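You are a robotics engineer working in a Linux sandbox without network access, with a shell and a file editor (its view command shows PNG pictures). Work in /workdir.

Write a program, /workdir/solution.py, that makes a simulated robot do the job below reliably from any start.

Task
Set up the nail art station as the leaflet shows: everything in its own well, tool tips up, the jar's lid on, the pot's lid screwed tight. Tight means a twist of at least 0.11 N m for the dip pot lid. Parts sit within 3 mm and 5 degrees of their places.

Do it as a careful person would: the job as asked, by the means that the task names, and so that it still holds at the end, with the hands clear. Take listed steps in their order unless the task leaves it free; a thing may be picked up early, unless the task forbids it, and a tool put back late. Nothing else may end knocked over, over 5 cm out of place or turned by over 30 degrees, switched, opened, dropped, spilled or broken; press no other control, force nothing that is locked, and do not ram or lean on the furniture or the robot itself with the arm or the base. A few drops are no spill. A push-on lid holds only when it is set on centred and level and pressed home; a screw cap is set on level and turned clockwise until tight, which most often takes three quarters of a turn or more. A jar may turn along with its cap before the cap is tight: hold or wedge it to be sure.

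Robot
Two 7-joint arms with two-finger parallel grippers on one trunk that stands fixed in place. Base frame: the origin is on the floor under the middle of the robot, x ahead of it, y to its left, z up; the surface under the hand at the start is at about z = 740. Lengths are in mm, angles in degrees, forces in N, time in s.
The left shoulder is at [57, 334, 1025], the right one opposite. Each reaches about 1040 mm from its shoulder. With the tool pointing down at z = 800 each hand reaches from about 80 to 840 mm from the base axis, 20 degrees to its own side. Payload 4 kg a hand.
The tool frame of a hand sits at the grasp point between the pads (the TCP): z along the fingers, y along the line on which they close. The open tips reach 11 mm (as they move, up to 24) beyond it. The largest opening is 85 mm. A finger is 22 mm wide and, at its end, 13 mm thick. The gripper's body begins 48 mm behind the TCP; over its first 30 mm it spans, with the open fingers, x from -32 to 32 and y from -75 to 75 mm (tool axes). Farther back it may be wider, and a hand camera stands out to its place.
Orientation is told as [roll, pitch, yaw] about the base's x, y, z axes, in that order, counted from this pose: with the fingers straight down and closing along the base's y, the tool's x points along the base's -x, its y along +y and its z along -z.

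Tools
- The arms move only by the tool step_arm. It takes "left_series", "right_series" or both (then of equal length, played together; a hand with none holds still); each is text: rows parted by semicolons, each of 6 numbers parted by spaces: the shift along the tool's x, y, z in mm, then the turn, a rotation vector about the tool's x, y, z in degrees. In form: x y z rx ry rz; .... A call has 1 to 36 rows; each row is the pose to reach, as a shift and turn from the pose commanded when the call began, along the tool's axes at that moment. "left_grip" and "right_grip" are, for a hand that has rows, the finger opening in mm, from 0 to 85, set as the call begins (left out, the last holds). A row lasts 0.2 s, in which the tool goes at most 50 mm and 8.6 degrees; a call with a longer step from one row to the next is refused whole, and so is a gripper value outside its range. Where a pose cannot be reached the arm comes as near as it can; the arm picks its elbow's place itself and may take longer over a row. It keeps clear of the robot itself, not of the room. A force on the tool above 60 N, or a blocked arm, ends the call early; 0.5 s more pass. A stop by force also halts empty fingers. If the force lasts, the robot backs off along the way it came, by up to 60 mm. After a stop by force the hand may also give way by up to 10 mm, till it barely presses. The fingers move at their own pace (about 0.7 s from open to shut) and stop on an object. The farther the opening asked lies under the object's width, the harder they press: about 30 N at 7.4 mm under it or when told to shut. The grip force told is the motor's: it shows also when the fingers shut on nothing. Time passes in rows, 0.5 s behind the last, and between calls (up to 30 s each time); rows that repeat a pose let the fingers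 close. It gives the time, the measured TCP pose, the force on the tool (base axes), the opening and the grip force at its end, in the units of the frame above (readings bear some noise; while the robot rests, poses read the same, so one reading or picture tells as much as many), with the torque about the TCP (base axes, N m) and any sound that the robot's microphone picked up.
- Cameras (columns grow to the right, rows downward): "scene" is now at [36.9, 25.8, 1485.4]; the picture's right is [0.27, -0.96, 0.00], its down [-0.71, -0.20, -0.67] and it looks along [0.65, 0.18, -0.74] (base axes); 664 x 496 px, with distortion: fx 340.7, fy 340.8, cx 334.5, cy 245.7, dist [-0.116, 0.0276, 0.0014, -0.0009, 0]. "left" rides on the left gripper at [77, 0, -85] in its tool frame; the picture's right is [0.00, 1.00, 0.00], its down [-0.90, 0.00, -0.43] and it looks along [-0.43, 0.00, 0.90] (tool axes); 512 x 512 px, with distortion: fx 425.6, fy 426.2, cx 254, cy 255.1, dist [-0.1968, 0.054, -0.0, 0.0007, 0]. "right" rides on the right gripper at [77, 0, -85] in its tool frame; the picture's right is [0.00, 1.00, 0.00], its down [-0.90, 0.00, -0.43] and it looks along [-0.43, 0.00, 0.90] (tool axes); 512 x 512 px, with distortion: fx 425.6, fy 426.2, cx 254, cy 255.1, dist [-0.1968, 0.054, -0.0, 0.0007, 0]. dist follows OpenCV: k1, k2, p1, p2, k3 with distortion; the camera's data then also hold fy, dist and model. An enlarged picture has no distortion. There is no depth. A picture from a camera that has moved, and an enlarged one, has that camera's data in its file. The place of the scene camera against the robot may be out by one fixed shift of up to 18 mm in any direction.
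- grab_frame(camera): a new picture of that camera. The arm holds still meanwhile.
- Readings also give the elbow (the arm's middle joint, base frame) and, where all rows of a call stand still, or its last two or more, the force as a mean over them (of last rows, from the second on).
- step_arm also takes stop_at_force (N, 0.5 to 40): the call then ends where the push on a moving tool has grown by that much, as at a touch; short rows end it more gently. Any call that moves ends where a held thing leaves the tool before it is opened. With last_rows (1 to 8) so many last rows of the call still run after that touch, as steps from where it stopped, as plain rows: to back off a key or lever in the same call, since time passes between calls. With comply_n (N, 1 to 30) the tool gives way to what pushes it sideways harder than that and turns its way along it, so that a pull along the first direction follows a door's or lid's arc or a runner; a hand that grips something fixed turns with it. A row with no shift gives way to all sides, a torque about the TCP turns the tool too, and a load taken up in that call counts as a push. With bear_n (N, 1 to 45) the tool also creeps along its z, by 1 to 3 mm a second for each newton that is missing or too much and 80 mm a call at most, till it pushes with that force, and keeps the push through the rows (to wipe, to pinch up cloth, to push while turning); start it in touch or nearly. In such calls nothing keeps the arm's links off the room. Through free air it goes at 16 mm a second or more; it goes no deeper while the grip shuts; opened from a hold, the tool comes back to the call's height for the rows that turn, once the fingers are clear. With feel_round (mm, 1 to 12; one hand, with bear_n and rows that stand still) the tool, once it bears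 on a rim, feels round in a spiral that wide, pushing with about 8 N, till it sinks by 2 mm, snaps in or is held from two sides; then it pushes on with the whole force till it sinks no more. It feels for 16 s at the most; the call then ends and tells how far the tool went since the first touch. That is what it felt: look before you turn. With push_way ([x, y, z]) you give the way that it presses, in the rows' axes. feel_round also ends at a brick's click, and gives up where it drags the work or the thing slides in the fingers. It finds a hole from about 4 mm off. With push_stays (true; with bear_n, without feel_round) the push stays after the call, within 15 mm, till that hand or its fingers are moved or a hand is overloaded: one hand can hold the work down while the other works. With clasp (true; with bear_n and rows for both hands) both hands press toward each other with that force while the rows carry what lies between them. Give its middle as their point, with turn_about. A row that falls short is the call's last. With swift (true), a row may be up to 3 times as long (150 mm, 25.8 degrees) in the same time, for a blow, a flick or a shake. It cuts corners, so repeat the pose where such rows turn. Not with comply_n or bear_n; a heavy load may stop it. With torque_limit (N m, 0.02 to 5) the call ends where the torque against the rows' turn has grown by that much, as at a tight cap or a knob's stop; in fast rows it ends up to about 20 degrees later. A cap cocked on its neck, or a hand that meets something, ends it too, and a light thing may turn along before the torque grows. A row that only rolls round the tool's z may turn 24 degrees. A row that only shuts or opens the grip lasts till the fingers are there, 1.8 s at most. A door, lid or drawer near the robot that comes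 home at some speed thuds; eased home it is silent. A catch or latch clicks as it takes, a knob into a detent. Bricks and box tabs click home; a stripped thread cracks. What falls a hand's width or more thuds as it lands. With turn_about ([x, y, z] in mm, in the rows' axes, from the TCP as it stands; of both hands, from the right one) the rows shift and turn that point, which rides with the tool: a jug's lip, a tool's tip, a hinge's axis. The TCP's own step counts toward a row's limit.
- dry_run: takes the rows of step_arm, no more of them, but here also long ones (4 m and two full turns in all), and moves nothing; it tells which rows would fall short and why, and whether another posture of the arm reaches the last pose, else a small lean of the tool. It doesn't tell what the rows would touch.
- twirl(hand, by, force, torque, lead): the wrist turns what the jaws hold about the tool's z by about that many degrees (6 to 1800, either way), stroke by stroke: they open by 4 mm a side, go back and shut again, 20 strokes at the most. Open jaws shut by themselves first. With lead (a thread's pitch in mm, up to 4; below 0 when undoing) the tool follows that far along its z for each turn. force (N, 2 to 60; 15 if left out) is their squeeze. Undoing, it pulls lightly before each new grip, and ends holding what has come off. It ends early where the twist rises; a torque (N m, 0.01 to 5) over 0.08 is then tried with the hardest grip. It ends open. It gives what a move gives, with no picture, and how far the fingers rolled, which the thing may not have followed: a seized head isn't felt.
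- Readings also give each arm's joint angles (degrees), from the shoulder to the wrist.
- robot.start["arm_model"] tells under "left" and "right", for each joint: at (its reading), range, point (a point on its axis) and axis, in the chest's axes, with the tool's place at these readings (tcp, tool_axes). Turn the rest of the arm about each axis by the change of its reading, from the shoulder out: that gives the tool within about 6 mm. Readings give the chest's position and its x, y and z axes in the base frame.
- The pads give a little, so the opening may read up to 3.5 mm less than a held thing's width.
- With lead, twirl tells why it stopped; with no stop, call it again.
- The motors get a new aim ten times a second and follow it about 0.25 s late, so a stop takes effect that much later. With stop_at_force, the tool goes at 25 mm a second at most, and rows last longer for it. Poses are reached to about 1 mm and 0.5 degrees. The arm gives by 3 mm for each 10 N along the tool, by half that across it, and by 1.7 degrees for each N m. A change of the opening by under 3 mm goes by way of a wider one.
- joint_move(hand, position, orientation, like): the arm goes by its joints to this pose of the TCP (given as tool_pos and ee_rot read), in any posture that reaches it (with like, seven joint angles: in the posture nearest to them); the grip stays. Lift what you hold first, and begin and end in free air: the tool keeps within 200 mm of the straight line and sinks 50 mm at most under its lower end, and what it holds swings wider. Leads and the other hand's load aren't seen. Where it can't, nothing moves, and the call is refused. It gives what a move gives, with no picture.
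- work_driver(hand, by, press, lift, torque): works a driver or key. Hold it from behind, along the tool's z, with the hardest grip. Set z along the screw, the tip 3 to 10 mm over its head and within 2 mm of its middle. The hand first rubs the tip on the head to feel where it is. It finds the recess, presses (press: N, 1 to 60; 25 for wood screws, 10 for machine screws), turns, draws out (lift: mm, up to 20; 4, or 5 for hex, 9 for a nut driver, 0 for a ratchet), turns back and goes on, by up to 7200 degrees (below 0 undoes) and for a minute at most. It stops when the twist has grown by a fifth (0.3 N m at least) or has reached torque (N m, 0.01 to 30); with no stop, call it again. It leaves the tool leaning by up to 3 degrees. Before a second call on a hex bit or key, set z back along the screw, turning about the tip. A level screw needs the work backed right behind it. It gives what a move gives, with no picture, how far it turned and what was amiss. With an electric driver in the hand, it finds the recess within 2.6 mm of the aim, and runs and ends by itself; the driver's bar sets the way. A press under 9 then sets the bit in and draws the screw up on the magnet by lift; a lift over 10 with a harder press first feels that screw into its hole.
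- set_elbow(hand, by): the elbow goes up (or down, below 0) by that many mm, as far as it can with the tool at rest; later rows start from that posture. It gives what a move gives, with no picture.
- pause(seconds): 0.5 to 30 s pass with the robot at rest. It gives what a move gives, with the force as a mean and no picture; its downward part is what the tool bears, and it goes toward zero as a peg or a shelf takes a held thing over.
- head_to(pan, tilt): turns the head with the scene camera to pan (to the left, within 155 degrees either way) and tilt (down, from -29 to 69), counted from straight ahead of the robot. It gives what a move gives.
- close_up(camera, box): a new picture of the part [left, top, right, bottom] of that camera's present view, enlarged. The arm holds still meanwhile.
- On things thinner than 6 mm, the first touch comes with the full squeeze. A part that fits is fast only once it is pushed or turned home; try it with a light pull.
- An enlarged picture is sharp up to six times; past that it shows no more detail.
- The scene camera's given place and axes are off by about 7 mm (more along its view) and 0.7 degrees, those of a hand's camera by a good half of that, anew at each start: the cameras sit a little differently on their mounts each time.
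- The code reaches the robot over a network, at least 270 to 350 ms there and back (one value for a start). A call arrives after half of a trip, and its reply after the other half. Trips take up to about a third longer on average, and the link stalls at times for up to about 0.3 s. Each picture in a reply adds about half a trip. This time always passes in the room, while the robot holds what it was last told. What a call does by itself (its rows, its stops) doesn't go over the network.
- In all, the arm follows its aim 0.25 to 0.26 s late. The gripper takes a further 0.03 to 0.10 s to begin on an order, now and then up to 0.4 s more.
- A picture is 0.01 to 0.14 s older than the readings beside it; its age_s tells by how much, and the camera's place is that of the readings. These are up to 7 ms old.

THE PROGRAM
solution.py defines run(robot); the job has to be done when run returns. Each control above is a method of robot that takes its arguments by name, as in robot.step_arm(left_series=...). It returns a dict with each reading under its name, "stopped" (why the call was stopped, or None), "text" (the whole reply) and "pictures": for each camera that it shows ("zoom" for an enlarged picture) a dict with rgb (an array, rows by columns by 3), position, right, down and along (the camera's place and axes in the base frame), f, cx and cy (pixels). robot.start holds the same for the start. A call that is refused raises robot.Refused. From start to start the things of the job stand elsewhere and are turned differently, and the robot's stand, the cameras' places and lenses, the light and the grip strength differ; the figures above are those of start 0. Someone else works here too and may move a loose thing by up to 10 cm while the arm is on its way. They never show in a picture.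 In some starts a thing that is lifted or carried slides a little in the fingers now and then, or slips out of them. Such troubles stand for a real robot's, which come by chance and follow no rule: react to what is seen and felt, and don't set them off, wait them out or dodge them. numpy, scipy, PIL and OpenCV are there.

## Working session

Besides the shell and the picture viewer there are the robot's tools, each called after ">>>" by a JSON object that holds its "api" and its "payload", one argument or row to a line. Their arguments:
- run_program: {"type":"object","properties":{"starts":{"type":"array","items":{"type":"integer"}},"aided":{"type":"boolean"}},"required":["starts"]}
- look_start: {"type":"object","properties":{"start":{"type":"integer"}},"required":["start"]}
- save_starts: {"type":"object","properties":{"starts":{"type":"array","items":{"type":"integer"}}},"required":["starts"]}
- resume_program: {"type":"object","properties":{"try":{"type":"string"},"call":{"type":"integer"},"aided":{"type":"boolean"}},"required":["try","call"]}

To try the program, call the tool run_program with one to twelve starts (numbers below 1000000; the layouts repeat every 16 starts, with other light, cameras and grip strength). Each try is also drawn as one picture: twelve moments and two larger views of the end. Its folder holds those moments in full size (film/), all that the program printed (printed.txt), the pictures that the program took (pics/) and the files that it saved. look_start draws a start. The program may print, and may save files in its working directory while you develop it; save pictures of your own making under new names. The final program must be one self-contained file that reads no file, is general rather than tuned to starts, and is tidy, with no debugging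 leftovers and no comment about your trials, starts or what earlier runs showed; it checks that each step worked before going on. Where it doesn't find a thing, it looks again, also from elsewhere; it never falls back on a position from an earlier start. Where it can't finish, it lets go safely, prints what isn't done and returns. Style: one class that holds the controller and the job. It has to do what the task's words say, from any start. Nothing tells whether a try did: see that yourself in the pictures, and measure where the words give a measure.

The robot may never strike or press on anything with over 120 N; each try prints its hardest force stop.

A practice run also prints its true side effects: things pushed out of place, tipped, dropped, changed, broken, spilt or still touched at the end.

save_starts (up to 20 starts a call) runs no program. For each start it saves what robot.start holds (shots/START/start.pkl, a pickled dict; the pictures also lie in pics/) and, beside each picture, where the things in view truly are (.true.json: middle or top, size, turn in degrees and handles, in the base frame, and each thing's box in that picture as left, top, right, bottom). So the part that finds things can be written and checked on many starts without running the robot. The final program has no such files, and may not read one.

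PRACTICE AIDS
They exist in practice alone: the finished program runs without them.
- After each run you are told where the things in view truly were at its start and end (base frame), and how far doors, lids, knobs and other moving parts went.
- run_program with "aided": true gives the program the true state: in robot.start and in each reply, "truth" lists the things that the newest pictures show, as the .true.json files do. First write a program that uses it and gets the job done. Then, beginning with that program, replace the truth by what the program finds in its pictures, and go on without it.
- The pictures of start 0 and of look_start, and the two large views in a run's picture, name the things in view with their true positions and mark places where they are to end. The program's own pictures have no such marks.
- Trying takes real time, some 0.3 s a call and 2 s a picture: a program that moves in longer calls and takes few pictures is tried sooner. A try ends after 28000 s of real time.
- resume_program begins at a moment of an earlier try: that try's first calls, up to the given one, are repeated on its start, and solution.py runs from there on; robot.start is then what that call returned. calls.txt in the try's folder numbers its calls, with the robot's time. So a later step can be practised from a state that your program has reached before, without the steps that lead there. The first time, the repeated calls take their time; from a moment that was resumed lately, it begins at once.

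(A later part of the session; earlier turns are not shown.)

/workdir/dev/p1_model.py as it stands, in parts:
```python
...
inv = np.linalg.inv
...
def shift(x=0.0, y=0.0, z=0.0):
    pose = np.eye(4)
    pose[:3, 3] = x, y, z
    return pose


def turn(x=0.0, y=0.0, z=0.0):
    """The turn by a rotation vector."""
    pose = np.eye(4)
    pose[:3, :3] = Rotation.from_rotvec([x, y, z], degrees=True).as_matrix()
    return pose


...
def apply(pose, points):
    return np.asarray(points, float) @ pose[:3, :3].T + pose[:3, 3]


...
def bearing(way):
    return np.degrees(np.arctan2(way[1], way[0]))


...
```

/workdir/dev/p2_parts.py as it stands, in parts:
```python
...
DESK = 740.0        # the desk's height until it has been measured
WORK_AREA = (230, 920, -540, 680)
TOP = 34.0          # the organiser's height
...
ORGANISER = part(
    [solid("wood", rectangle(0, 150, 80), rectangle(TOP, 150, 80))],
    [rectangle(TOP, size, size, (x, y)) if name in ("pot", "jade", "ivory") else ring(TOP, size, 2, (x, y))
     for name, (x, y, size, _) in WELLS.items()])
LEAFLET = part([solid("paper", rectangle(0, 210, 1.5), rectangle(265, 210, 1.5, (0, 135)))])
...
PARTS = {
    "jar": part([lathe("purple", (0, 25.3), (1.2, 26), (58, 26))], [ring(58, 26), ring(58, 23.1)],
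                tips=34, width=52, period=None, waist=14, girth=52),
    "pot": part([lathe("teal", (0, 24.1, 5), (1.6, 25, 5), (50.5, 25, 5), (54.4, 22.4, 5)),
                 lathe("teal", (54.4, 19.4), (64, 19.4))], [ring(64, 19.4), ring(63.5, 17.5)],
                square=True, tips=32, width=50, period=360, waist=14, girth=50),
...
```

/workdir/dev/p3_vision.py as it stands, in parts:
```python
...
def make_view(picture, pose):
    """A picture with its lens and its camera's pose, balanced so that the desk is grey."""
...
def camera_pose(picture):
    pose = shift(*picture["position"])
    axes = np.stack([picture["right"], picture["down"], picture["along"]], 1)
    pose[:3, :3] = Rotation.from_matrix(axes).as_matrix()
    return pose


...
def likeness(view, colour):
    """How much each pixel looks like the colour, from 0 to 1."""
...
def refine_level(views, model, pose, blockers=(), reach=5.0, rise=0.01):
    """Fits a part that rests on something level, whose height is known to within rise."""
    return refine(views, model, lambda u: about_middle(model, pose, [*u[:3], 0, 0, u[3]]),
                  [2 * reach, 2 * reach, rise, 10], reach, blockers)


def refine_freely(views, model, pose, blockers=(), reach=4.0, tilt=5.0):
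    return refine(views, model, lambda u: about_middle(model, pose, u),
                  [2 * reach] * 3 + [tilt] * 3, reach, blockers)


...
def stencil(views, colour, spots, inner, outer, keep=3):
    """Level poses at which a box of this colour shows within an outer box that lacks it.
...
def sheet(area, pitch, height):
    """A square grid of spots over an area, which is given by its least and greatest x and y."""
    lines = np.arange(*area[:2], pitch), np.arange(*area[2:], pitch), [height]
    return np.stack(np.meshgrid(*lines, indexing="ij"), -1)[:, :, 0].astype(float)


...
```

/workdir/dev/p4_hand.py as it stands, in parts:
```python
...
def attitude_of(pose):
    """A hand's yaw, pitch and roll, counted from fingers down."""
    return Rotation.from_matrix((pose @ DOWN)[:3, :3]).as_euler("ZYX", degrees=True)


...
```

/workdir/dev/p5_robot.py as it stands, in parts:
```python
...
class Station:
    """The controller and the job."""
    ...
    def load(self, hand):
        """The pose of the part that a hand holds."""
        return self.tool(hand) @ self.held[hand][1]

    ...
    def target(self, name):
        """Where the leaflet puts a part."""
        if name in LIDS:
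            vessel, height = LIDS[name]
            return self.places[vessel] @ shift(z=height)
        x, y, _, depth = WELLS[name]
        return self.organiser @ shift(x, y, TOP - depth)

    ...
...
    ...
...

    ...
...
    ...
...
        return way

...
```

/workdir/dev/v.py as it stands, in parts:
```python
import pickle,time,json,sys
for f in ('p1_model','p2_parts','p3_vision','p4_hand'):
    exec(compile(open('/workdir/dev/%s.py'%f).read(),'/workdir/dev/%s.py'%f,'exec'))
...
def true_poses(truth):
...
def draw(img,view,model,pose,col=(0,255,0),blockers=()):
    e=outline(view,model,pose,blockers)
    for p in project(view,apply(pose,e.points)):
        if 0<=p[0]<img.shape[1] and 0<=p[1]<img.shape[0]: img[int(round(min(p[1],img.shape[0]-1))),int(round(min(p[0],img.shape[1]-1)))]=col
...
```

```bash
            top, over = (shift(z=max(height - pose[2, 3], 0)) @ pose for pose in (start, goal))
            if all(gap(bodies, pose @ inside, points) > 12
                   for pose in line(top, over, 20, extra) for bodies, inside in groups):
                break
        rows = line(top, over, 40, extra)
        if top[2, 3] > start[2, 3] + 1:
            rows = line(start, top, 20) + [top] + rows
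        stopped = self.play(hand, rows, grip)
        if stopped:
            raise Setback(stopped)
        self.settle(hand, goal, within=3.0)

    def park(self, hand):
        """Takes an empty hand out of the other's way and out of the head's view."""
        goal = hand_pose([380, 540 * SIDES[hand], self.desk + 320], 180)
        if norm((self.tool(hand) - goal)[:3, 3]) > 20:
            self.travel(hand, goal)

    def reach_out(self, hand, goal, grip=None):
        self.park(OTHER[hand])
        self.travel(hand, goal, grip)

    # -------------------------------------------------------------------------------- seeing

    def look(self, hand):
        picture = self.robot.grab_frame(camera=hand)["pictures"][hand]
        view = make_view(picture, self.tool(hand) @ self.mounts[hand])
        view.blockers = [(body, self.tool(hand), 1.5) for body in self.bodies(self.width(hand))[:4]]
        view.blockers += [(body, self.tool(OTHER[hand]), 3.0) for body in self.bodies(self.width(OTHER[hand]))]
        return view

    def survey(self):
        """Three enlarged pictures of the desk from the head, with the arms out of the way."""
        for hand in SIDES:
            self.park(hand)
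        self.call("head_to", pan=3, tilt=55)
        lens, views = self.robot.start["pictures"]["scene"], []
        for column in (-1, 0, 1):
            box = np.array([column - 1, -0.78, column + 1, 0.78]) * 0.45 * lens["f"] + [lens["cx"], lens["cy"]] * 2
            box = np.clip(box, 0, [*lens["rgb"].shape[1::-1]] * 2).astype(int).tolist()
            picture = self.robot.close_up(camera="scene", box=box)["pictures"]["zoom"]
            views.append(make_view(picture, self.scene_error @ camera_pose(picture)))
        return views

    def find_organiser(self, views):
        box = np.array([-150, 150, -80, 80])
        poses = stencil(views, "wood", sheet(WORK_AREA, 5, self.desk + TOP), box, box + [-30, 30, -30, 30], 2)
        blockers = self.blockers("organiser")
        fit = best_of(refine_level(views, ORGANISER, pose @ shift(z=-TOP) @ turn(z=yaw), blockers, 10, 10)
                      for pose in poses for yaw in (0, 180))
        if fit.support < 0.4:
            raise Setback("the organiser was not found")
        self.organiser = shift(z=self.desk - fit.pose[2, 3]) @ fit.pose
        return fit.pose

    def find_leaflets(self, views):
        poses = stencil(views, "paper", sheet((600, 1020, -540, 800), 4, self.desk),
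                        (-210, 210, 0, 36), (-240, 240, -24, 36), 4)
        fits = [refine_level(views, LEAFLET, pose, reach=12) for pose in poses if pose[0, 1] > 0.7]
        self.leaflets = [fit.pose for fit in fits if fit.support > 0.4]

    def find(self, views, name, area=WORK_AREA):
        """The best fit of a part as it normally rests in this area."""
        model, blockers = PARTS[name], self.blockers(name)
        if name in TOOLS:
            fits = find_lying(views, model, area, self.desk + 14, blockers)
        else:
            fits = find_upright(views, model, area, self.desk, blockers)
        return best_of(fit for fit in fits if self.vacant(name, fit.pose))

    def find_parts(self, views):
        """Finds the parts that are not yet in place; the most telling ones go first."""
        names = ("jar", "pot", "pot lid", "amber", "jade", "cocoa", *TOOLS, "ivory", "saucer", "jar lid")
        for name in names:
            if name not in self.done:
                self.places.pop(name, None)
        for name in names:
            if name not in self.done:
                fit = self.find(views, name)
                if fit.score > SEEN - 0.05:
                    self.places[name] = fit.pose

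    def vantage(self, hand, point, azimuth, height, out):
        """A pose from which a hand's camera, so high and so far out to that side, sees the point."""
        eye = point + apply(turn(z=azimuth), [out, 0, height])
        points, options = self.obstacles(), []
        for lean, swing in product((0, 15, 30, -15, -30), (0, -20, 20, -45, 45, -90, 90)):
            pose = hand_pose([0, 0, 0], azimuth + 180 + swing, lean)
            pose = shift(*(eye - apply(pose, MOUNT[:3, 3]))) @ pose
            askew = angle_between(point - eye, (pose @ MOUNT @ turn(x=6))[:3, 2])
            if askew < 20 and gap(self.bodies(85), pose, points) > 25:
                options.append((strain(self.shoulders[hand], pose) + askew, pose))
        cost, pose = min(options, key=lambda option: option[0], default=(np.inf, None))
        return pose if cost < np.inf else None

    def sight_organiser(self, view, reach=4.0):
        """Follows the organiser, and what stands in it, in a hand camera's picture."""
        blockers = self.blockers("organiser")
        fit = refine_level([view], ORGANISER, self.organiser, blockers, reach)
        if fit.support < 0.55:
            attitudes = [turn(z=bearing(self.organiser[:, 0]) + yaw) for yaw in (-4, 0, 4)]
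            poses = search(view, ORGANISER, attitudes, self.organiser[:3, 3] + grid(45, 3), keep=3)
            fit = max([fit, *(refine_level([view], ORGANISER, pose, blockers, rise=5) for pose in poses)],
                      key=lambda fit: fit.support)
        if fit.support < 0.45:
            raise Setback("the organiser is not where it was")
        return fit.pose

    def calibrate(self, hand):
        """Finds how a camera sits on its hand, from views of the organiser from all round."""
        middle = apply(self.organiser, [0, 0, TOP])
        towards = self.shoulders[hand] - middle
        point, sights = middle + 40 * towards * [1, 1, 0] / norm(towards), []
        for azimuth, height, out in ((-110, 250, 120), (-45, 300, 60), (0, 260, 30), (45, 230, 150), (110, 270, 110)):
            pose = self.vantage(hand, point, bearing(-towards) + SIDES[hand] * azimuth, height, out)
            if pose is not None:
                self.reach_out(hand, pose, grip=85)
                view = self.look(hand)
                fit = refine_freely([view], ORGANISER, self.sight_organiser(view, 8), reach=3, tilt=2)
                sights.append((self.tool(hand), inv(view.pose) @ fit.pose))
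        if len(sights) < 3:
            raise Setback("the organiser cannot be seen from enough sides")
        guess = shift(*self.organiser[:2, 3], self.desk) @ turn(z=bearing(self.organiser[:, 0]))

        def placed(unknowns):
            return shift(*unknowns[6:9]) @ guess @ turn(z=unknowns[9])

        def errors(unknowns):
            return np.concatenate([vector_of(inv(placed(unknowns)) @ tool @ MOUNT @ step(unknowns[:6]) @ seen)
                                   * [1, 1, 1, 3, 3, 3] for tool, seen in sights])

        spread, unknowns = [6, 6, 8, 0.7, 0.7, 0.7, 50, 50, 0.7, 5], np.zeros(10)
        for scale in (20, 4, 1, 0.4):
            unknowns = solve(errors, 1.0, unknowns, spread, scale)
        if np.sort(abs(errors(unknowns)))[-3] > 2.5:
            raise Setback("the views of the organiser disagree")
        self.mounts[hand], self.organiser = MOUNT @ step(unknowns[:6]), placed(unknowns)

    def get_ready(self):
        views = self.survey()
        seen = self.find_organiser(views)
        self.find_leaflets(views)
        heights = []
        for hand in SIDES:
            self.calibrate(hand)
            heights.append(self.organiser[2, 3])
        self.desk = self.organiser[2, 3] = np.mean(heights)
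        error = self.organiser @ inv(refine_freely(views, ORGANISER, seen, tilt=0.3).pose)
        self.scene_error = error @ self.scene_error
        for view in views:
            view.pose = error @ view.pose
        self.find_leaflets(views)
        self.find_parts(views)
        tools = [self.places[name] for name in TOOLS if name in self.places]
        if tools:
            x, y, _ = np.mean([apply(pose, [0, 0, 55]) for pose in tools], axis=0)
            self.rest = shift(x, y, self.desk) @ turn(z=bearing(tools[0][:, 2]))
        spots = [apply(self.organiser, ORGANISER.corners), *(pose[:3, 3] for pose in self.places.values())]
        self.ground = ConvexHull(np.vstack(spots)[:, :2]).equations

    def sight(self, views, name):
        """Finds a part in a hand camera's pictures, where it last was or else near by."""
        model, last = PARTS[name], self.places[name]
        fit = refine_level(views, model, last, self.blockers(name), rise=5 if name in TOOLS else 0.01)
        for reach in (20, 140):
            if fit.score < SEEN + 0.15:
                x, y, _ = apply(last, model.solids[0].middle)
                reach += 60 * (name in TOOLS)
                fit = best_of([fit, self.find(views, name, (x - reach, x + reach, y - reach, y + reach))])
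        if fit.score < SEEN:
            del self.places[name]
            raise Setback("it is not where it was")
        self.places[name] = fit.pose
        return norm((fit.pose - last)[:3, 3])

    def sight_neighbours(self, view, name):
        for other, pose in self.places.items():
            if other != name and other not in self.done and norm((pose - self.places[name])[:2, 3]) < 170:
                fit = refine_level([view], PARTS[other], pose, self.blockers(other), reach=7)
                if fit.score > SEEN + 0.1:
                    self.places[other] = fit.pose

    def read_turn(self, hand, name, view):
        """Finds which way the saucer's dots or the pot's label face."""
        if name == "saucer":
            by = dots_turn(view, self.places[name])
            if by is None:
                raise Setback("its dots were not seen")
            self.places[name] = self.places[name] @ turn(z=by)
        if name == "pot":
            votes = label_votes(view, self.places[name], self.blockers(name))
            sides = sorted(range(4), key=lambda side: (self.places[name] @ turn(z=90 * side))[0, 1], reverse=True)
            for side in sides:
                if votes.max() > 0.6 or np.sort(votes)[-2] < -0.6 or votes[side] < -0.6:
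                    continue
                facing = bearing(self.places[name][:, 0]) + 90 * side - 90
                middle = apply(self.places[name], [0, 0, 30])
                poses = (self.vantage(hand, middle, facing + aside, 210, 130) for aside in (0, 35, -35))
                pose = next((pose for pose in poses if pose is not None), None)
                if pose is not None:
                    self.travel(hand, pose)
                    view = self.look(hand)
                    if self.sight([view], name) > 5:
                        raise Setback("it was moved")
                    votes += label_votes(view, self.places[name], self.blockers(name))
            self.places[name] = self.places[name] @ turn(z=90 * votes.argmax())

    def sight_load(self, hand, view):
        """Finds how a part sits in the fingers, which it may have slid in."""
        name, inside, width = self.held[hand]
        model, tool, blockers = PARTS[name], self.tool(hand), self.blockers(name)
        pads = shift(z=fingertip(width) - 10)

        def fit_from(first, spread, reach):
            return refine([view], model, lambda u: tool @ pads @ step(first + u) @ inv(pads) @ inside,
                          spread, reach, blockers)

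        fit = fit_from(np.zeros(6), [2, 1, 0.01, 0.01, 0.01, 1], 2.0)
        slid = max((fit_from(np.array([0, 0, out, 0, swing, 0]), [3, 0.5, 3, 0.3, 5, 1], 3.0)
                    for out, swing in ((0, 0), (5, 0), (10, 0), (2, 9), (2, -9))), key=lambda fit: fit.support)
        if slid.support > fit.support + 0.12:
            fit = slid
        if fit.support > 0.35:
            self.held[hand] = name, inv(tool) @ fit.pose, width

    # ------------------------------------------------------------------------------ planning

    def cost_of(self, hand, pose, width, points, clear=3.0):
        """How awkward and cramped a pose near the desk is, and the way up from it."""
        shoulder = self.shoulders[hand]
        cost = strain(shoulder, pose) + 0.3 * strain(shoulder, shift(z=85) @ pose)
        if cost == np.inf:
            return cost
        room = gap(self.bodies(width), pose, points)
        return cost + 3 * max(14 - room, 0) if room > clear else np.inf

    def top_grasp(self, name, yaw, lean=0.0):
        """The hand's pose in a part's frame when it grips the part from its upper end."""
        model, sine = PARTS[name], abs(np.sin(np.radians(lean)))
        height = max(model.tips + 8, 2.5 + 8 * np.cos(np.radians(lean)) + 11 * sine)
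        return hand_pose([0, 0, height], yaw, lean) @ shift(z=8 - fingertip(model.width))

    def side_grasp(self, name, pose, yaw):
        """The hand's pose in the frame of a lying part when it grips across the part."""
        model = PARTS[name]
        point = apply(pose, [0, 0, model.waist])
        point[2] = max(point[2] - 7, self.desk + 1.5) + fingertip(model.girth)
        return inv(pose) @ hand_pose(point, bearing(pose[:, 2]) + yaw)

    def settings(self, hand, name, grasp, target, points, known=None):
        """The cheapest way to set a part down with this grasp: its cost, and the part's turn."""
        known = {} if known is None else known
        options = []
        for by in range(0, 360, PARTS[name].period or 15):
            pose = target @ turn(z=by) @ grasp
            key = (hand, *np.round(pose[:3].ravel(), 2))
            if key not in known:
                known[key] = self.cost_of(hand, pose, PARTS[name].width + 10, points, clear=1.0)
            options.append((known[key], by))
        return min(options)

    def pickings(self, name, pose):
        """The ways to pick a part up at this pose, each with its cost."""
        model, points, options = PARTS[name], self.obstacles(name), []
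        upright = pose[2, 2] > 0.7
        if upright:
            yaws = range(0, 360, 90 if model.square else 15)
            grasps = [(abs(lean), self.top_grasp(name, yaw, lean)) for lean, yaw in product(LEANS, yaws)]
        else:
            grasps = [(0, self.side_grasp(name, pose, yaw)) for yaw in (0, 180)]
        width = model.width if upright else model.girth
        for hand, (lean, grasp) in product(SIDES, grasps):
            cost = lean + self.cost_of(hand, pose @ grasp, width + 20, points)
            if cost < np.inf and strain(self.shoulders[hand], pose @ grasp @ shift(z=-100)) < np.inf:
                change = vector_of(inv(self.tool(hand)) @ pose @ grasp)
                options.append(SimpleNamespace(hand=hand, grasp=grasp, lean=lean, width=width, upright=upright,
                                               cost=cost + norm(change[3:]) / 40 + norm(change[:3]) / 150))
        return options

    def plan(self, name, pose):
        """The best way to take a part from this pose to its place in one go, or None."""
        target, points, known, best = self.target(name), self.obstacles(name), {}, None
        for way in sorted(self.pickings(name, pose), key=lambda way: way.cost):
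            if best and way.cost > best.cost:
                break
            if way.upright and not (way.lean and name in LIDS):
                way.cost += self.settings(way.hand, name, way.grasp, target, points, known)[0]
            elif not way.upright:
                way.cost += self.settings(OTHER[way.hand], name, self.top_grasp(name, 90), target, points, known)[0]
            else:
                continue
            if way.cost < (best.cost if best else np.inf):
                best = way
        return best

    def plan_relay(self, name, pose):
        """A way to take a part to a free spot on the desk, from which it can go on to its place."""
        model, points = PARTS[name], self.obstacles(name, *())
        if self.rest is not None:
            points = np.vstack([points, apply(self.rest, REST.skin)])
        ways = sorted(self.pickings(name, pose), key=lambda way: way.cost)
        spots = sheet(WORK_AREA, 15, self.desk).reshape(-1, 3)
        spots = spots[(spots[:, :2] @ self.ground[:, :2].T + self.ground[:, 2]).max(1) < 0]
        room = cKDTree(points[:, :2]).query(spots[:, :2])[0] - (70 if name in TOOLS else model.radius + 22)
        spots = spots[room > 0][np.argsort((norm(spots[:, :2] - [440, 0], axis=1) - 3 * np.minimum(room, 30))[room > 0])]
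        for spot, way in product(spots[:40:2], ways[:12]):
            for yaw in (0, 30, -30, 60, -60, 90, -90, 180):
                there = shift(*spot) @ turn(z=yaw + bearing(pose[:, 0 if way.upright else 2]))
                there = there if way.upright else lying(model, there)
                if self.cost_of(way.hand, there @ way.grasp, way.width + 20, points) < 30:
                    if self.plan(name, there):
                        way.relay = there
                        return way
                    break
        raise Setback("no hand can take it to its place")

    def choose(self, name):
        way = self.plan(name, self.places[name])
        if way is None:
            return self.plan_relay(name, self.places[name])
        way.relay = None
        return way

    # ------------------------------------------------------------------------------ handling

    def lookout(self, pose):
        """The pose from which a hand looks at what it is about to grip, or has let go of."""
        return pose @ shift(z=-100)

    def pick(self, name):
        """Finds a part, grips it, and tells how it is to go on."""
        if name not in self.places:
            self.find_parts(self.survey())
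        if name not in self.places:
            raise Setback("it was not found")
        model, way = PARTS[name], self.choose(name)
        self.reach_out(way.hand, self.lookout(self.places[name] @ way.grasp), way.width + 20)
        view = self.look(way.hand)
        self.sight([view], name)
        self.sight_neighbours(view, name)
        self.read_turn(way.hand, name, view)
        way = self.choose(name)
        hand, views = way.hand, [view] if name in TOOLS else []
        self.reach_out(hand, self.lookout(self.places[name] @ way.grasp), way.width + 20)
        above = (model.height - model.tips if way.upright else model.girth) + 14
        self.settle(hand, self.places[name] @ way.grasp @ shift(z=-above), within=2.0)
        if self.sight([*views, self.look(hand)], name) > 5:
            raise Setback("it was moved")
        if not way.upright:
            way.grasp = self.side_grasp(name, self.places[name], 0 if way.grasp[2, 0] < 0 else 180)
        goal = self.places[name] @ way.grasp
        self.settle(hand, goal @ shift(z=-above), within=1.5)
        if self.feel(hand, goal, force=5, pace=5):
            raise Setback("the fingers met something on their way")
        fit = refine_level([self.look(hand)], model, self.places[name], self.blockers(name), reach=2.5)
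        if fit.support < 0.35:
            raise Setback("it is not between the fingers")
        self.close(hand, name, fit.pose, way.width)
        return way

    def close(self, hand, name, pose, width):
        self.grip(hand, 0)
        if not -4.5 < self.width(hand) - width < 3:
            raise Setback("the fingers did not close on it properly")
        inside = inv(self.tool(hand)) @ pose
        pads = np.array([0, 0, fingertip(width) - 8])
        gripped = apply(inside, [0, 0, apply(inv(inside), pads)[2]])
        self.held[hand] = name, shift(y=-gripped[1]) @ inside, self.width(hand)
        self.places.pop(name, None)

    def release(self, hand, by=10):
        name, _, width = self.held[hand]
        self.places[name] = self.load(hand)
        del self.held[hand]
        self.grip(hand, width + by)

    def withdraw(self, hand):
        self.move(hand, self.lookout(self.tool(hand)), pace=25)

    def set_down(self, hand, pose):
        """Sets a held part down on the desk."""
        goal = pose @ inv(self.held[hand][1])
        self.travel(hand, shift(z=12) @ goal)
        self.feel(hand, shift(z=-4) @ goal, force=3, pace=1.5)
        self.release(hand, by=16)
        self.withdraw(hand)

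    def hand_over(self, giver):
        """Passes a part that is held across to the other hand, which takes it by its upper end."""
        taker, side = OTHER[giver], SIDES[giver]
        name, inside, _ = self.held[giver]
        model, way = PARTS[name], np.sign(inside[0, 2])
        self.travel(giver, hand_pose([450, 70 * side, self.desk + 225], 90 * side * way, -45 * way))
        self.sight_load(giver, self.look(giver))
        pose = self.load(giver)
        across = self.tool(giver)[:3, 2] @ pose[:3, :3]
        goal = pose @ self.top_grasp(name, bearing(across) + 180)
        self.travel(taker, goal @ shift(z=model.tips - model.height - 25), grip=model.width + 22)
        self.settle(taker, goal @ shift(z=model.tips - model.height - 12))
        if self.feel(taker, goal, force=5, pace=5):
            raise Setback("the hands met")
        self.settle(taker, goal, within=1.2)
        self.close(taker, name, self.load(giver), model.width)
        del self.held[giver]
        self.grip(giver, model.girth + 20)
        self.move(giver, self.tool(giver) @ shift(z=-80), pace=25)
        self.park(giver)
        return taker

    def line_up(self, hand, entry):
        """Brings a held part just over its place, which it enters at this height; gives the hand's goal."""
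        name = self.held[hand][0]
        cost, by = self.settings(hand, name, inv(self.held[hand][1]), self.target(name), self.obstacles())
        if cost == np.inf:
            raise Setback("it cannot be set in its place as it is held")

        def goal():
            return self.target(name) @ turn(z=by) @ inv(self.held[hand][1])

        self.reach_out(hand, shift(z=entry + 50) @ goal())
        view = self.look(hand)
        self.sight_load(hand, view)
        self.follow(self.sight_organiser(view))
        if name in LIDS:
            self.sight_vessel(view, LIDS[name][0])
        self.settle(hand, shift(z=entry + 3) @ goal(), within=0.7)
        return goal()

    def follow(self, organiser):
        for name in self.done:
            self.places[name] = organiser @ inv(self.organiser) @ self.places[name]
        self.organiser = organiser

    def sight_vessel(self, view, name):
        fit = refine_level([view], PARTS[name], self.places[name], self.blockers(name), reach=2.5)
        if fit.support < 0.4:
            raise Setback(f"the {name} was not seen")
        self.places[name] = fit.pose

    def insert(self, hand, entry):
        """Lowers a held part into its place until it rests there."""
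        for _ in range(5):
            goal = self.line_up(hand, entry)
            heights = [*np.arange(entry + 1.5, entry - 5, -1.5), *np.arange(entry - 8, 3, -4), *np.arange(3, -5, -1.5)]
            start = self.tool(hand)
            heights = sorted(set(heights), reverse=True)
            touched = self.play(hand, [shift(z=height - start[2, 3] + goal[2, 3]) @ start for height in heights],
                                stop_at_force=7)
            short = self.tool(hand)[2, 3] - goal[2, 3]
            self.note("insert", touched=bool(touched), short=short)
            if short < 2.5:
                return
        raise Setback("it did not go in")

    def note(self, *words, **facts):
        pass

    def screw(self, hand):
        self.line_up(hand, 9)
        self.feel(hand, shift(z=-12) @ self.tool(hand), force=4, pace=1.5)
        self.note("lid touch", height=self.load(hand)[2, 3] - self.target("pot lid")[2, 3])
        self.play(hand, [self.tool(hand)] * 5, bear_n=6)
        self.note("lid borne", height=self.load(hand)[2, 3] - self.target("pot lid")[2, 3])
        name, inside, _ = self.held.pop(hand)
        stopped = self.call("twirl", hand=hand, by=900, force=30, torque=0.2, lead=3)
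        self.places[name] = self.tool(hand) @ inside
        self.note("twirl", stopped=stopped, height=self.places[name][2, 3] - self.target("pot lid")[2, 3],
                  text=self.readings["text"][:300])
        self.grip(hand, PARTS[name].width + 20)

    def in_place(self, view, name):
        """Whether a picture shows a part in its place."""
        model, target = PARTS[name], self.target(name)
        first = target @ turn(z=0 if name in LIDS else 90 * round(bearing((inv(target) @ self.places[name])[:, 0]) / 90))
        fit = refine_level([view], model, first, self.blockers(name), reach=3)
        error = vector_of(inv(first) @ fit.pose)
        self.note("in place", name, score=fit.score, support=fit.support, error=error)
        if fit.support > 0.4 and norm(error[:2]) < 3:
            self.places[name] = fit.pose
            return True
        return False

    def put_away(self, name):
        way = self.pick(name)
        if way.relay is not None:
            self.set_down(way.hand, way.relay)
            way = self.pick(name)
        hand = way.hand if way.upright else self.hand_over(way.hand)
        if name == "pot lid":
            self.screw(hand)
        else:
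            self.insert(hand, 7 if name in LIDS else WELLS[name][3])
            if name == "jar lid":
                self.feel(hand, shift(z=-10) @ self.tool(hand), force=20, pace=1)
            self.release(hand)
        self.withdraw(hand)
        if not self.in_place(self.look(hand), name):
            raise Setback("it does not sit in its place")
        self.done.add(name)

    def recover(self):
        for hand in list(self.held):
            self.held.pop(hand)
        for hand in SIDES:
            if self.tool(hand)[2, 3] < self.desk + 150:
                self.grip(hand, self.width(hand) + 10)
                self.withdraw(hand)

    def run(self):
        self.get_ready()
        for name in PARTS:
            for _ in range(3):
                try:
                    self.put_away(name)
                    break
                except Setback as setback:
                    self.note("SETBACK", name, str(setback))
                    self.recover()
        for hand in SIDES:
            self.park(hand)
        print("not done:", [name for name in PARTS if name not in self.done])


def run(robot):
    Station(robot).run()
EOF
sed -i 's/from scipy.spatial import ConvexHull/from scipy.spatial import ConvexHull, cKDTree/' dev/p1_model.py
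cat > dev/tail.py <<'EOF'


# ---- development only
import time, pickle, traceback, os
NAMES={'wipes jar':'jar','dip pot':'pot','wipes jar lid':'jar lid','dip pot lid':'pot lid','mixing saucer':'saucer','cocoa polish bottle':'cocoa','jade polish bottle':'jade','ivory polish bottle':'ivory','amber polish bottle':'amber','flat brush':'flat brush','striping brush':'striping brush','marbling tool':'marbling tool','desk organiser':'organiser'}
def _f(v):
    if isinstance(v,np.ndarray) and v.shape==(4,4): return str(np.round(v[:3,3],1).tolist())+'@%.1f'%bearing(v[:,0] if v[2,2]>.7 else v[:,2])+('' if v[2,2]>.9999 else '/%.1f'%np.degrees(np.arccos(np.clip(v[2,2],-1,1))))
    if isinstance(v,np.ndarray): return str(np.round(v,1).tolist())
    if isinstance(v,(float,np.floating)): return '%.2f'%v
    return str(v)
class Spy:
    def __init__(s,robot): s._r=robot; s.start=robot.start; s.Refused=robot.Refused; s.n=0; s.truth={}; s.on=None
    def __getattr__(s,k):
        f=getattr(s._r,k)
        def g(**a):
            s.n+=1; r=f(**a)
            for t in r.get('truth') or []:
                if t['name'] in NAMES: s.truth[NAMES[t['name']]]=t
            if s.on: s.on(k,a,r)
            return r
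        return g
class Dev(Station):
    def __init__(s,robot):
        s.out=open('trace.txt','w'); s.t0=time.time(); s.snaps=[]
        super().__init__(Spy(robot)); s.robot.on=s.on
    def on(s,k,a,r):
        if k in('grab_frame','close_up'): return
        h=a.get('hand') or ('left' if 'left_series' in a else 'right')
        o={x:y for x,y in a.items() if 'series' not in x}
        n=len(a.get(h+'_series','').split(';'))
        s.out.write('   . %d t%.0f %s %s n%d %s -> %s %s w%.1f F%s M%s j%s %s\n'%(s.robot.n,r.get('t',0),k[:4],h[0],n,o or '',r[h+'_tool_pos'],r[h+'_ee_rot'],r[h+'_width'],r[h+'_contact_force'],r[h+'_moment'],np.round(r[h+'_joint angles']).astype(int).tolist(),(r.get('stopped') or '')[:110]))
        for x in r:
            if 'sound' in x or 'heard' in x: s.note('SOUND',x,r[x])
    def note(s,*w,**k):
        s.out.write('%d t%.0f r%.0f '%(s.robot.n,s.readings.get('t',0),time.time()-s.t0)+' '.join([_f(x) for x in w]+['%s=%s'%(a,_f(b)) for a,b in k.items()])+'\n'); s.out.flush()
        if w and w[0]=='SETBACK': print(s.robot.n,*w)
    def err(s,name,pose):
        t=s.robot.truth.get(name)
        if not t or pose is None: return ''
        m=ORGANISER if name=='organiser' else PARTS[name]
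        return 'err'+_f(apply(pose,[0,0,t['size'][2]/2])-t['centre'])+' true@%s/%s'%(t['yaw'],t['tilt'])
    def snap(s,views):
        s.snaps.append(dict(n=s.robot.n,views=[dict(pose=v.pose,blockers=[(b.corners,p,m) for b,p,m in v.blockers]) for v in views],state=pickle.dumps({k:v for k,v in vars(s).items() if k in('readings','mounts','scene_error','desk','organiser','leaflets','rest','ground','places','held','done')}),truth=dict(s.robot.truth)))
    def look(s,hand):
        v=super().look(hand); s.snap([v]); return v
    def survey(s):
        v=super().survey(); s.snap(v); return v
    def calibrate(s,hand):
        super().calibrate(hand); s.note('mount',hand,vector_of(inv(MOUNT)@s.mounts[hand]),s.organiser,s.err('organiser',s.organiser))
    def find_leaflets(s,v):
        super().find_leaflets(v); s.note('leaflets',*s.leaflets)
    def find(s,views,name,*a,**k):
        f=super().find(views,name,*a,**k); s.note('find',name,f.score,f.support,f.pose,s.err(name,f.pose)); return f
    def sight(s,views,name):
        d=super().sight(views,name); s.note('sight',name,d,s.places[name],s.err(name,s.places[name])); return d
    def sight_load(s,hand,view):
        a=s.held[hand][1]; super().sight_load(hand,view); n=s.held[hand][0]
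        s.note('load',n,vector_of(s.held[hand][1])[:3]-a[:3,3],vector_of(s.held[hand][1]@inv(a))[3:],s.err(n,s.load(hand)))
    def choose(s,name):
        w=super().choose(name); s.note('choose',name,w.hand,attitude_of(s.places[name]@w.grasp),cost=w.cost,relay=w.relay); return w
    def follow(s,o):
        s.note('organiser',vector_of(inv(s.organiser)@o)); super().follow(o)
def run(robot):
    d=Dev(robot)
    try: d.run()
    except Exception: print(traceback.format_exc()[-900:])
    d.out.close(); pickle.dump(d.snaps,open('snaps.pkl','wb'))
EOF
cat > dev/build.sh <<'EOF'
#!/bin/bash
cd /workdir
cat dev/p1_model.py dev/p2_parts.py dev/p3_vision.py dev/p4_hand.py dev/p5_robot.py > solution.py
[ "$1" = final ] || cat dev/tail.py >> solution.py
[ -n "$1" -a "$1" != final ] && cat "$1" >> solution.py
python3 -c "import ast;ast.parse(open('/workdir/solution.py').read())"
EOF
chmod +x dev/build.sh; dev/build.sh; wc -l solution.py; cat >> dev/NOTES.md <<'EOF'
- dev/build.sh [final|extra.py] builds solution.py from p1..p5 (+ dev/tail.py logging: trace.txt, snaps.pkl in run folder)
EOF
```

```text
1373 solution.py
```

```bash
cd /workdir; sed -i "s/'p3_vision','p4_hand'):/'p3_vision','p4_hand','p5_robot'):/" dev/v.py; cat >> dev/v.py <<'EOF'
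def mock(s):
    return Station(SimpleNamespace(start=pickle.load(open(f'/workdir/shots/{s%16}/start.pkl','rb'))))
def f_(v):
    return str(np.round(v[:3,3],1).tolist())+'@%.1f'%bearing(v[:,0] if v[2,2]>.7 else v[:,2])
EOF
cat > dev/t9.py <<'EOF'
exec(open('/workdir/dev/v.py').read())
for s in (1,8,12,14):
    log=pickle.load(open(f'runs/008_start{s}/log.pkl','rb'))
    tp=true_poses(log[0]['truth'])
    views=[make_view(e['pic'],camera_pose(e['pic'])) for e in log if e['tag']=='survey']
    st=mock(s); t0=time.time()
    seen=st.find_organiser(views); print('start',s,f_(seen),f_(tp['organiser']),'%.1f'%(time.time()-t0))
    st.organiser=tp['organiser']
    error=st.organiser@inv(refine_freely(views,ORGANISER,seen,tilt=0.3).pose)
    for v in views: v.pose=error@v.pose
    t0=time.time(); st.find_leaflets(views); print(' leaflets',[f_(l) for l in st.leaflets],[(t['centre'],t['yaw']) for t in log[0]['truth'] if 'leaflet' in t['name']],'%.1f'%(time.time()-t0))
    t0=time.time(); st.find_parts(views); print(' ','%.1f'%(time.time()-t0),{n:(np.round((st.places[n]-tp[n])[:2,3]).astype(int).tolist() if n in st.places else None) for n in PARTS})
    st.places=dict((n,tp[n]) for n in PARTS)
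    st.ground=ConvexHull(np.vstack([apply(st.organiser,ORGANISER.corners),*(p[:3,3] for p in st.places.values())])[:,:2]).equations
    for n in PARTS:
        t0=time.time()
        try:
            w=st.choose(n); print('   ',n,w.hand,attitude_of(st.places[n]@w.grasp).round(),'%.0f'%w.cost,w.relay is not None and f_(w.relay),'%.1fs'%(time.time()-t0))
        except Setback as e: print('   ',n,e,'%.1fs'%(time.time()-t0))
        st.places[n]=st.target(n)
EOF
python3 dev/t9.py
```

```text
start 1 [449.1, 60.4, 744.6]@-84.0 [459.0, 51.0, 740.0]@-85.0 0.6
 leaflets ['[757.6, 146.7, 740.0]@-84.2', '[740.8, 308.2, 740.0]@-84.0'] [] 0.7
  27.2 {'jar': [-1, -2], 'pot': [1, 0], 'jar lid': [1, -1], 'pot lid': [1, -1], 'saucer': [1, -1], 'cocoa': [1, -1], 'jade': [1, -1], 'ivory': [0, -1], 'amber': [0, -1], 'flat brush': [0, -1], 'striping brush': [1, 0], 'marbling tool': [1, 0]}
    jar left [-147.    0.    0.] 13 False 0.4s
    pot left [-138.    0.    0.] 16 False 0.1s
    jar lid left [-159.    0.    0.] 18 False 0.6s
    pot lid left [103.   0.   0.] 31 False 0.8s
    saucer right [-95.   0.   0.] 41 False 1.0s
    cocoa right [-149.    0.    0.] 6 False 0.9s
    jade right [-125.    0.    0.] 7 False 0.2s
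    ivory right [-123.    0.    0.] 7 False 0.1s
    amber right [-143.    0.    0.] 6 False 1.1s
    flat brush left [-164.    0.    0.] 17 False 0.0s
    striping brush left [-164.    0.    0.] 21 False 0.1s
    marbling tool left [-164.    0.    0.] 20 False 0.1s
start 8 [496.8, 90.1, 755.7]@-0.2 [517.0, 100.0, 740.0]@0.0 0.8
 leaflets [] [] 1.1
  33.9 {'jar': [10, -1], 'pot': [11, 0], 'jar lid': [9, -2], 'pot lid': [16, -5], 'saucer': [13, -3], 'cocoa': [14, -4], 'jade': [15, -2], 'ivory': [13, -1], 'amber': [11, -1], 'flat brush': [10, 0], 'striping brush': [10, 0], 'marbling tool': [9, 0]}
    jar left [ 39. -30.   0.] 46 False 0.3s
    pot left [-142.    0.    0.] 13 False 0.1s
    jar lid left [-155.    0.    0.] 18 False 0.6s
    pot lid right [-151.    0.    0.] 30 False 0.7s
    saucer left [144.   0.   0.] 37 False 0.9s
    cocoa right [-148.    0.    0.] 6 False 0.9s
    jade right [-123.    0.    0.] 7 False 0.1s
    ivory right [-144.    0.    0.] 7 False 0.2s
    amber right [-122.    0.    0.] 5 False 1.2s
    flat brush left [-175.    0.    0.] 17 [411.3, -34.0, 744.0]@-55.0 0.1s
    striping brush right [-175.    0.    0.] 33 False 0.1s
    marbling tool left [-175.    0.    0.] 9 [411.3, -34.0, 744.0]@-55.0 0.1s
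start 12 [546.6, 94.3, 737.1]@-83.6 [522.0, 96.0, 740.0]@-84.0 0.9
 leaflets ['[804.4, 133.5, 740.0]@-95.8'] [] 1.2
  35.0 {'jar': [0, 0], 'pot': [2, 0], 'jar lid': [0, -1], 'pot lid': [2, -2], 'saucer': [0, -1], 'cocoa': [1, 0], 'jade': [0, -1], 'ivory': [-2, 0], 'amber': [-1, 0], 'flat brush': [0, 3], 'striping brush': [4, 3], 'marbling tool': [0, 2]}
    jar left [-142.    0.    0.] 7 False 0.6s
    pot left [-145.    0.    0.] 22 False 0.1s
    jar lid no hand can take it to its place 79.4s
    pot lid right [-133.   30.    0.] 38 [680.0, 135.0, 740.0]@137.0 16.4s
    saucer right [141.   0.   0.] 44 False 0.9s
    cocoa left [136.   0.   0.] 7 False 0.8s
    jade right [-179.    0.    0.] 8 False 0.1s
    ivory right [159.   0.   0.] 8 False 0.2s
    amber left [119.   0.   0.] 7 False 1.0s
    flat brush left [-166.    0.    0.] 13 False 0.0s
    striping brush left [-166.    0.    0.] 21 False 0.1s
    marbling tool left [-166.    0.    0.] 19 False 0.1sTraceback (most recent call last):
  File "/workdir/dev/t9.py", line 7, in <module>
    seen=st.find_organiser(views); print('start',s,f_(seen),f_(tp['organiser']),'%.1f'%(time.time()-t0))
  File "/workdir/dev/p5_robot.py", line 202, in find_organiser
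    raise Setback("the organiser was not found")
Setback: the organiser was not found
```

```bash
cd /workdir; cat > dev/t10.py <<'EOF'
exec(open('/workdir/dev/v.py').read())
ims=[]
for s in (1,8,12,14):
    log=pickle.load(open(f'runs/008_start{s}/log.pkl','rb'))
    views=[make_view(e['pic'],camera_pose(e['pic'])) for e in log if e['tag']=='survey']
    v=views[1]
    box = np.array([-150, 150, -80, 80])
    poses = stencil(views, "wood", sheet(WORK_AREA, 5, DESK + TOP), box, box + [-30, 30, -30, 30], 2)
    img=v.rgb.astype(np.uint8).copy()
    print(s,[f_(p) for p in poses])
    for p in poses[:1]:
        for yaw in (0,180):
            f=refine_level(views, ORGANISER, p @ shift(z=-TOP) @ turn(z=yaw), (), 10, 10); print('   ',f_(f.pose),f.score,f.support)
    poses = stencil(views, "paper", sheet((600, 1020, -540, 800), 4, DESK),(-210, 210, 0, 36), (-240, 240, -24, 36), 4)
    for p in poses:
        f=refine_level(views, LEAFLET, p, reach=12); print('  L',f_(p),f_(f.pose),f.score,f.support); draw(img,v,LEAFLET,f.pose)
    g=lambda a:np.dstack([(a*255).astype(np.uint8)]*3)
    ims.append(np.hstack([img,g(likeness(v,'wood')),g(likeness(v,'paper'))]))
cv2.imwrite('dev/a.png',cv2.resize(np.vstack(ims)[...,::-1],None,fx=.7,fy=.7,interpolation=cv2.INTER_AREA))
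EOF
python3 dev/t10.py
```

```text
1 ['[445.0, 60.0, 774.0]@96.0', '[770.0, -410.0, 774.0]@0.0']
    [450.2, 60.7, 743.7]@96.0 0.676278287167043 0.5355529914256719
    [449.1, 60.4, 744.6]@-84.0 0.8449181541885453 0.892378152267216
  L [748.0, 160.0, 740.0]@-84.0 [750.0, 162.0, 740.0]@-83.2 0.7676143356074849 0.8076864550668389
  L [1016.0, 268.0, 740.0]@92.0 [1021.7, 270.7, 740.0]@92.0 0.13674867888889744 0.23321743233554187
  L [1016.0, 100.0, 740.0]@88.0 [1004.6, 93.6, 740.0]@86.4 0.1561917779715435 0.31584846368874786
  L [732.0, 328.0, 740.0]@-84.0 [731.1, 322.7, 740.0]@-83.3 0.3779349392922422 0.5444128294007684
8 ['[790.0, -455.0, 774.0]@176.0', '[505.0, 85.0, 774.0]@0.0']
    [790.2, -460.0, 737.4]@175.1 0.09205331403892536 0.10449703985347739
    [791.4, -458.7, 737.2]@-5.4 0.09546153169697293 0.1120241040203207
  L [600.0, 360.0, 740.0]@-92.0 [600.5, 362.4, 740.0]@-93.8 0.043778190961995915 0.0755476359728782
  L [600.0, 192.0, 740.0]@-88.0 [601.3, 192.0, 740.0]@-87.8 0.03523874803977325 0.08535861323246884
  L [824.0, 528.0, 740.0]@104.0 [829.9, 534.8, 740.0]@106.2 0.06129639561235378 0.15703002166319688
  L [600.0, 24.0, 740.0]@-88.0 [603.2, 22.2, 740.0]@-86.7 0.06871695374765935 0.10685263900291408
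12 ['[540.0, 95.0, 774.0]@96.0', '[765.0, -375.0, 774.0]@176.0']
    [547.6, 94.5, 736.5]@96.3 0.5408871124015556 0.5594845364051014
    [546.6, 94.3, 737.1]@-83.6 0.7105262774385979 0.9339947328230798
  L [600.0, 436.0, 740.0]@-92.0 [594.5, 430.1, 740.0]@-92.9 0.06464158121819556 0.08834345805608491
  L [1016.0, 116.0, 740.0]@88.0 [1027.0, 115.6, 740.0]@86.2 0.2815033114976171 0.41529587147986763
  L [832.0, 132.0, 740.0]@-96.0 [827.8, 133.5, 740.0]@-95.5 0.60548194898746 0.8319820877133719
  L [1016.0, 284.0, 740.0]@92.0 [1015.9, 283.3, 740.0]@93.5 0.03725589155646849 0.13205672764702892
14 ['[595.0, 150.0, 774.0]@92.0', '[420.0, -390.0, 774.0]@92.0']
    [586.9, 149.0, 749.7]@90.1 0.34770176465075303 0.33252913394555744
    [587.6, 148.9, 749.4]@-89.6 0.36884882420416665 0.3750416631341816
  L [872.0, 72.0, 740.0]@-96.0 [875.9, 74.1, 740.0]@-96.2 0.8865145068023369 0.9246007311194533
  L [780.0, 428.0, 740.0]@-164.0 [773.3, 427.9, 740.0]@-164.4 0.030430149146833913 0.06293236767012465
  L [856.0, -96.0, 740.0]@-96.0 [857.0, -94.4, 740.0]@-96.5 0.3997830319288909 0.4227001977186986
  L [600.0, 440.0, 740.0]@-88.0 [597.5, 437.6, 740.0]@-86.6 0.03822685853379638 0.0946854404081754
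```

View /workdir/dev/a.png

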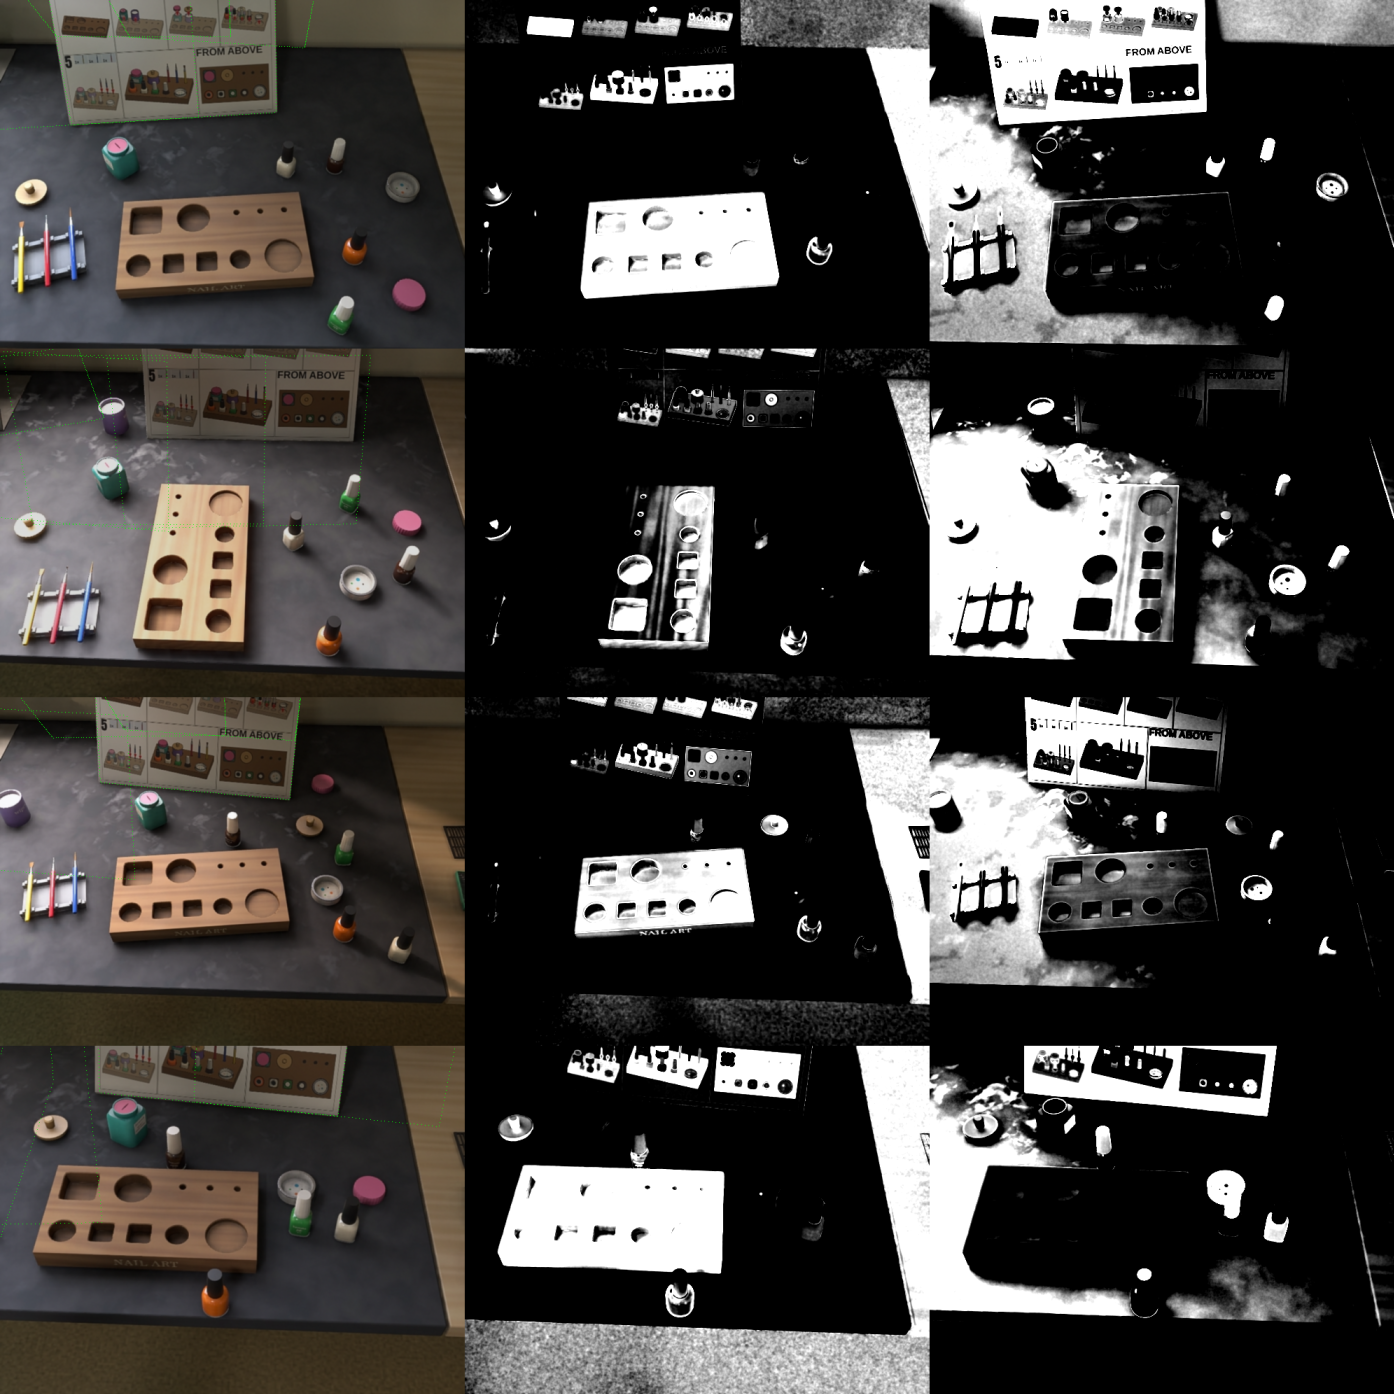

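```bash
cd /workdir; cat > dev/t10.py <<'EOF'
exec(open('/workdir/dev/v.py').read())
pts={1:dict(wood=(310,335),paper=(150,30),paper2=(300,165),desk=(300,210),desk2=(60,200),desk3=(560,170)),8:dict(wood=(265,300),paper=(220,20),paper2=(400,122),desk=(330,160),desk2=(60,200),desk3=(560,170)),12:dict(wood=(310,265),paper=(200,60),paper2=(300,130),desk=(300,160),desk2=(60,200),desk3=(500,100)),14:dict(wood=(250,245),paper=(160,15),paper2=(300,75),desk=(300,110),desk2=(60,60),desk3=(520,120))}
for s in (1,8,12,14):
    log=pickle.load(open(f'runs/008_start{s}/log.pkl','rb'))
    v=[make_view(e['pic'],camera_pose(e['pic'])) for e in log if e['tag']=='survey'][1]
    rgb=v.rgb;top, low = rgb.max(2), rgb.min(2)
    grey = (top - low < 0.27 * top) & (top > 28) & (top < 170)
    print(s,np.median(rgb[grey],axis=0))
    for k,(x,y) in pts[s].items(): print('   ',k,rgb[y,x].round(),v.hsv[y,x].round(2))
EOF
python3 dev/t10.py
```

```text
1 [62.40419  63.554222 63.06155 ]
    wood [137. 106.  86.] [ 21.58   0.37 138.2 ]
    paper [78. 58. 41.] [26.37  0.47 78.54]
    paper2 [86. 85. 77.] [40.91  0.12 87.27]
    desk [48. 49. 51.] [2.3709e+02 5.0000e-02 5.1430e+01]
    desk2 [82. 85. 92.] [2.3048e+02 1.0000e-01 9.2260e+01]
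    desk3 [27. 27. 26.] [32.64  0.05 27.  ]
8 [87.89096 82.29028 82.2202 ]
    wood [221. 201. 163.] [ 50.05   0.22 212.66]
    paper [89. 79. 69.] [42.41  0.17 85.17]
    paper2 [84. 77. 71.] [50.47  0.1  80.11]
    desk [88. 84. 86.] [2.1285e+02 4.0000e-02 8.7950e+01]
    desk2 [146. 142. 147.] [2.1419e+02 7.0000e-02 1.5073e+02]
    desk3 [42. 39. 38.] [7.079e+01 3.000e-02 4.000e+01]
12 [88.04579  83.070816 79.515625]
    wood [193. 147. 115.] [ 25.87   0.34 183.26]
    paper [141. 131. 119.] [4.5010e+01 6.0000e-02 1.3338e+02]
    paper2 [99. 93. 83.] [5.181e+01 8.000e-02 9.408e+01]
    desk [66. 62. 62.] [2.5588e+02 4.0000e-02 6.5050e+01]
    desk2 [126. 120. 125.] [2.3243e+02 9.0000e-02 1.3173e+02]
    desk3 [17. 14. 12.] [36.43  0.22 15.85]
14 [46.850258 46.43081  49.599342]
    wood [125.  94.  76.] [ 26.08   0.42 127.36]
    paper [66. 66. 61.] [62.93  0.14 67.87]
    paper2 [86. 80. 71.] [44.51  0.22 87.42]
    desk [33. 32. 33.] [43.41  0.06 33.71]
    desk2 [48. 47. 47.] [52.79  0.07 48.45]
    desk3 [33. 32. 32.] [45.88  0.08 33.4 ]
```

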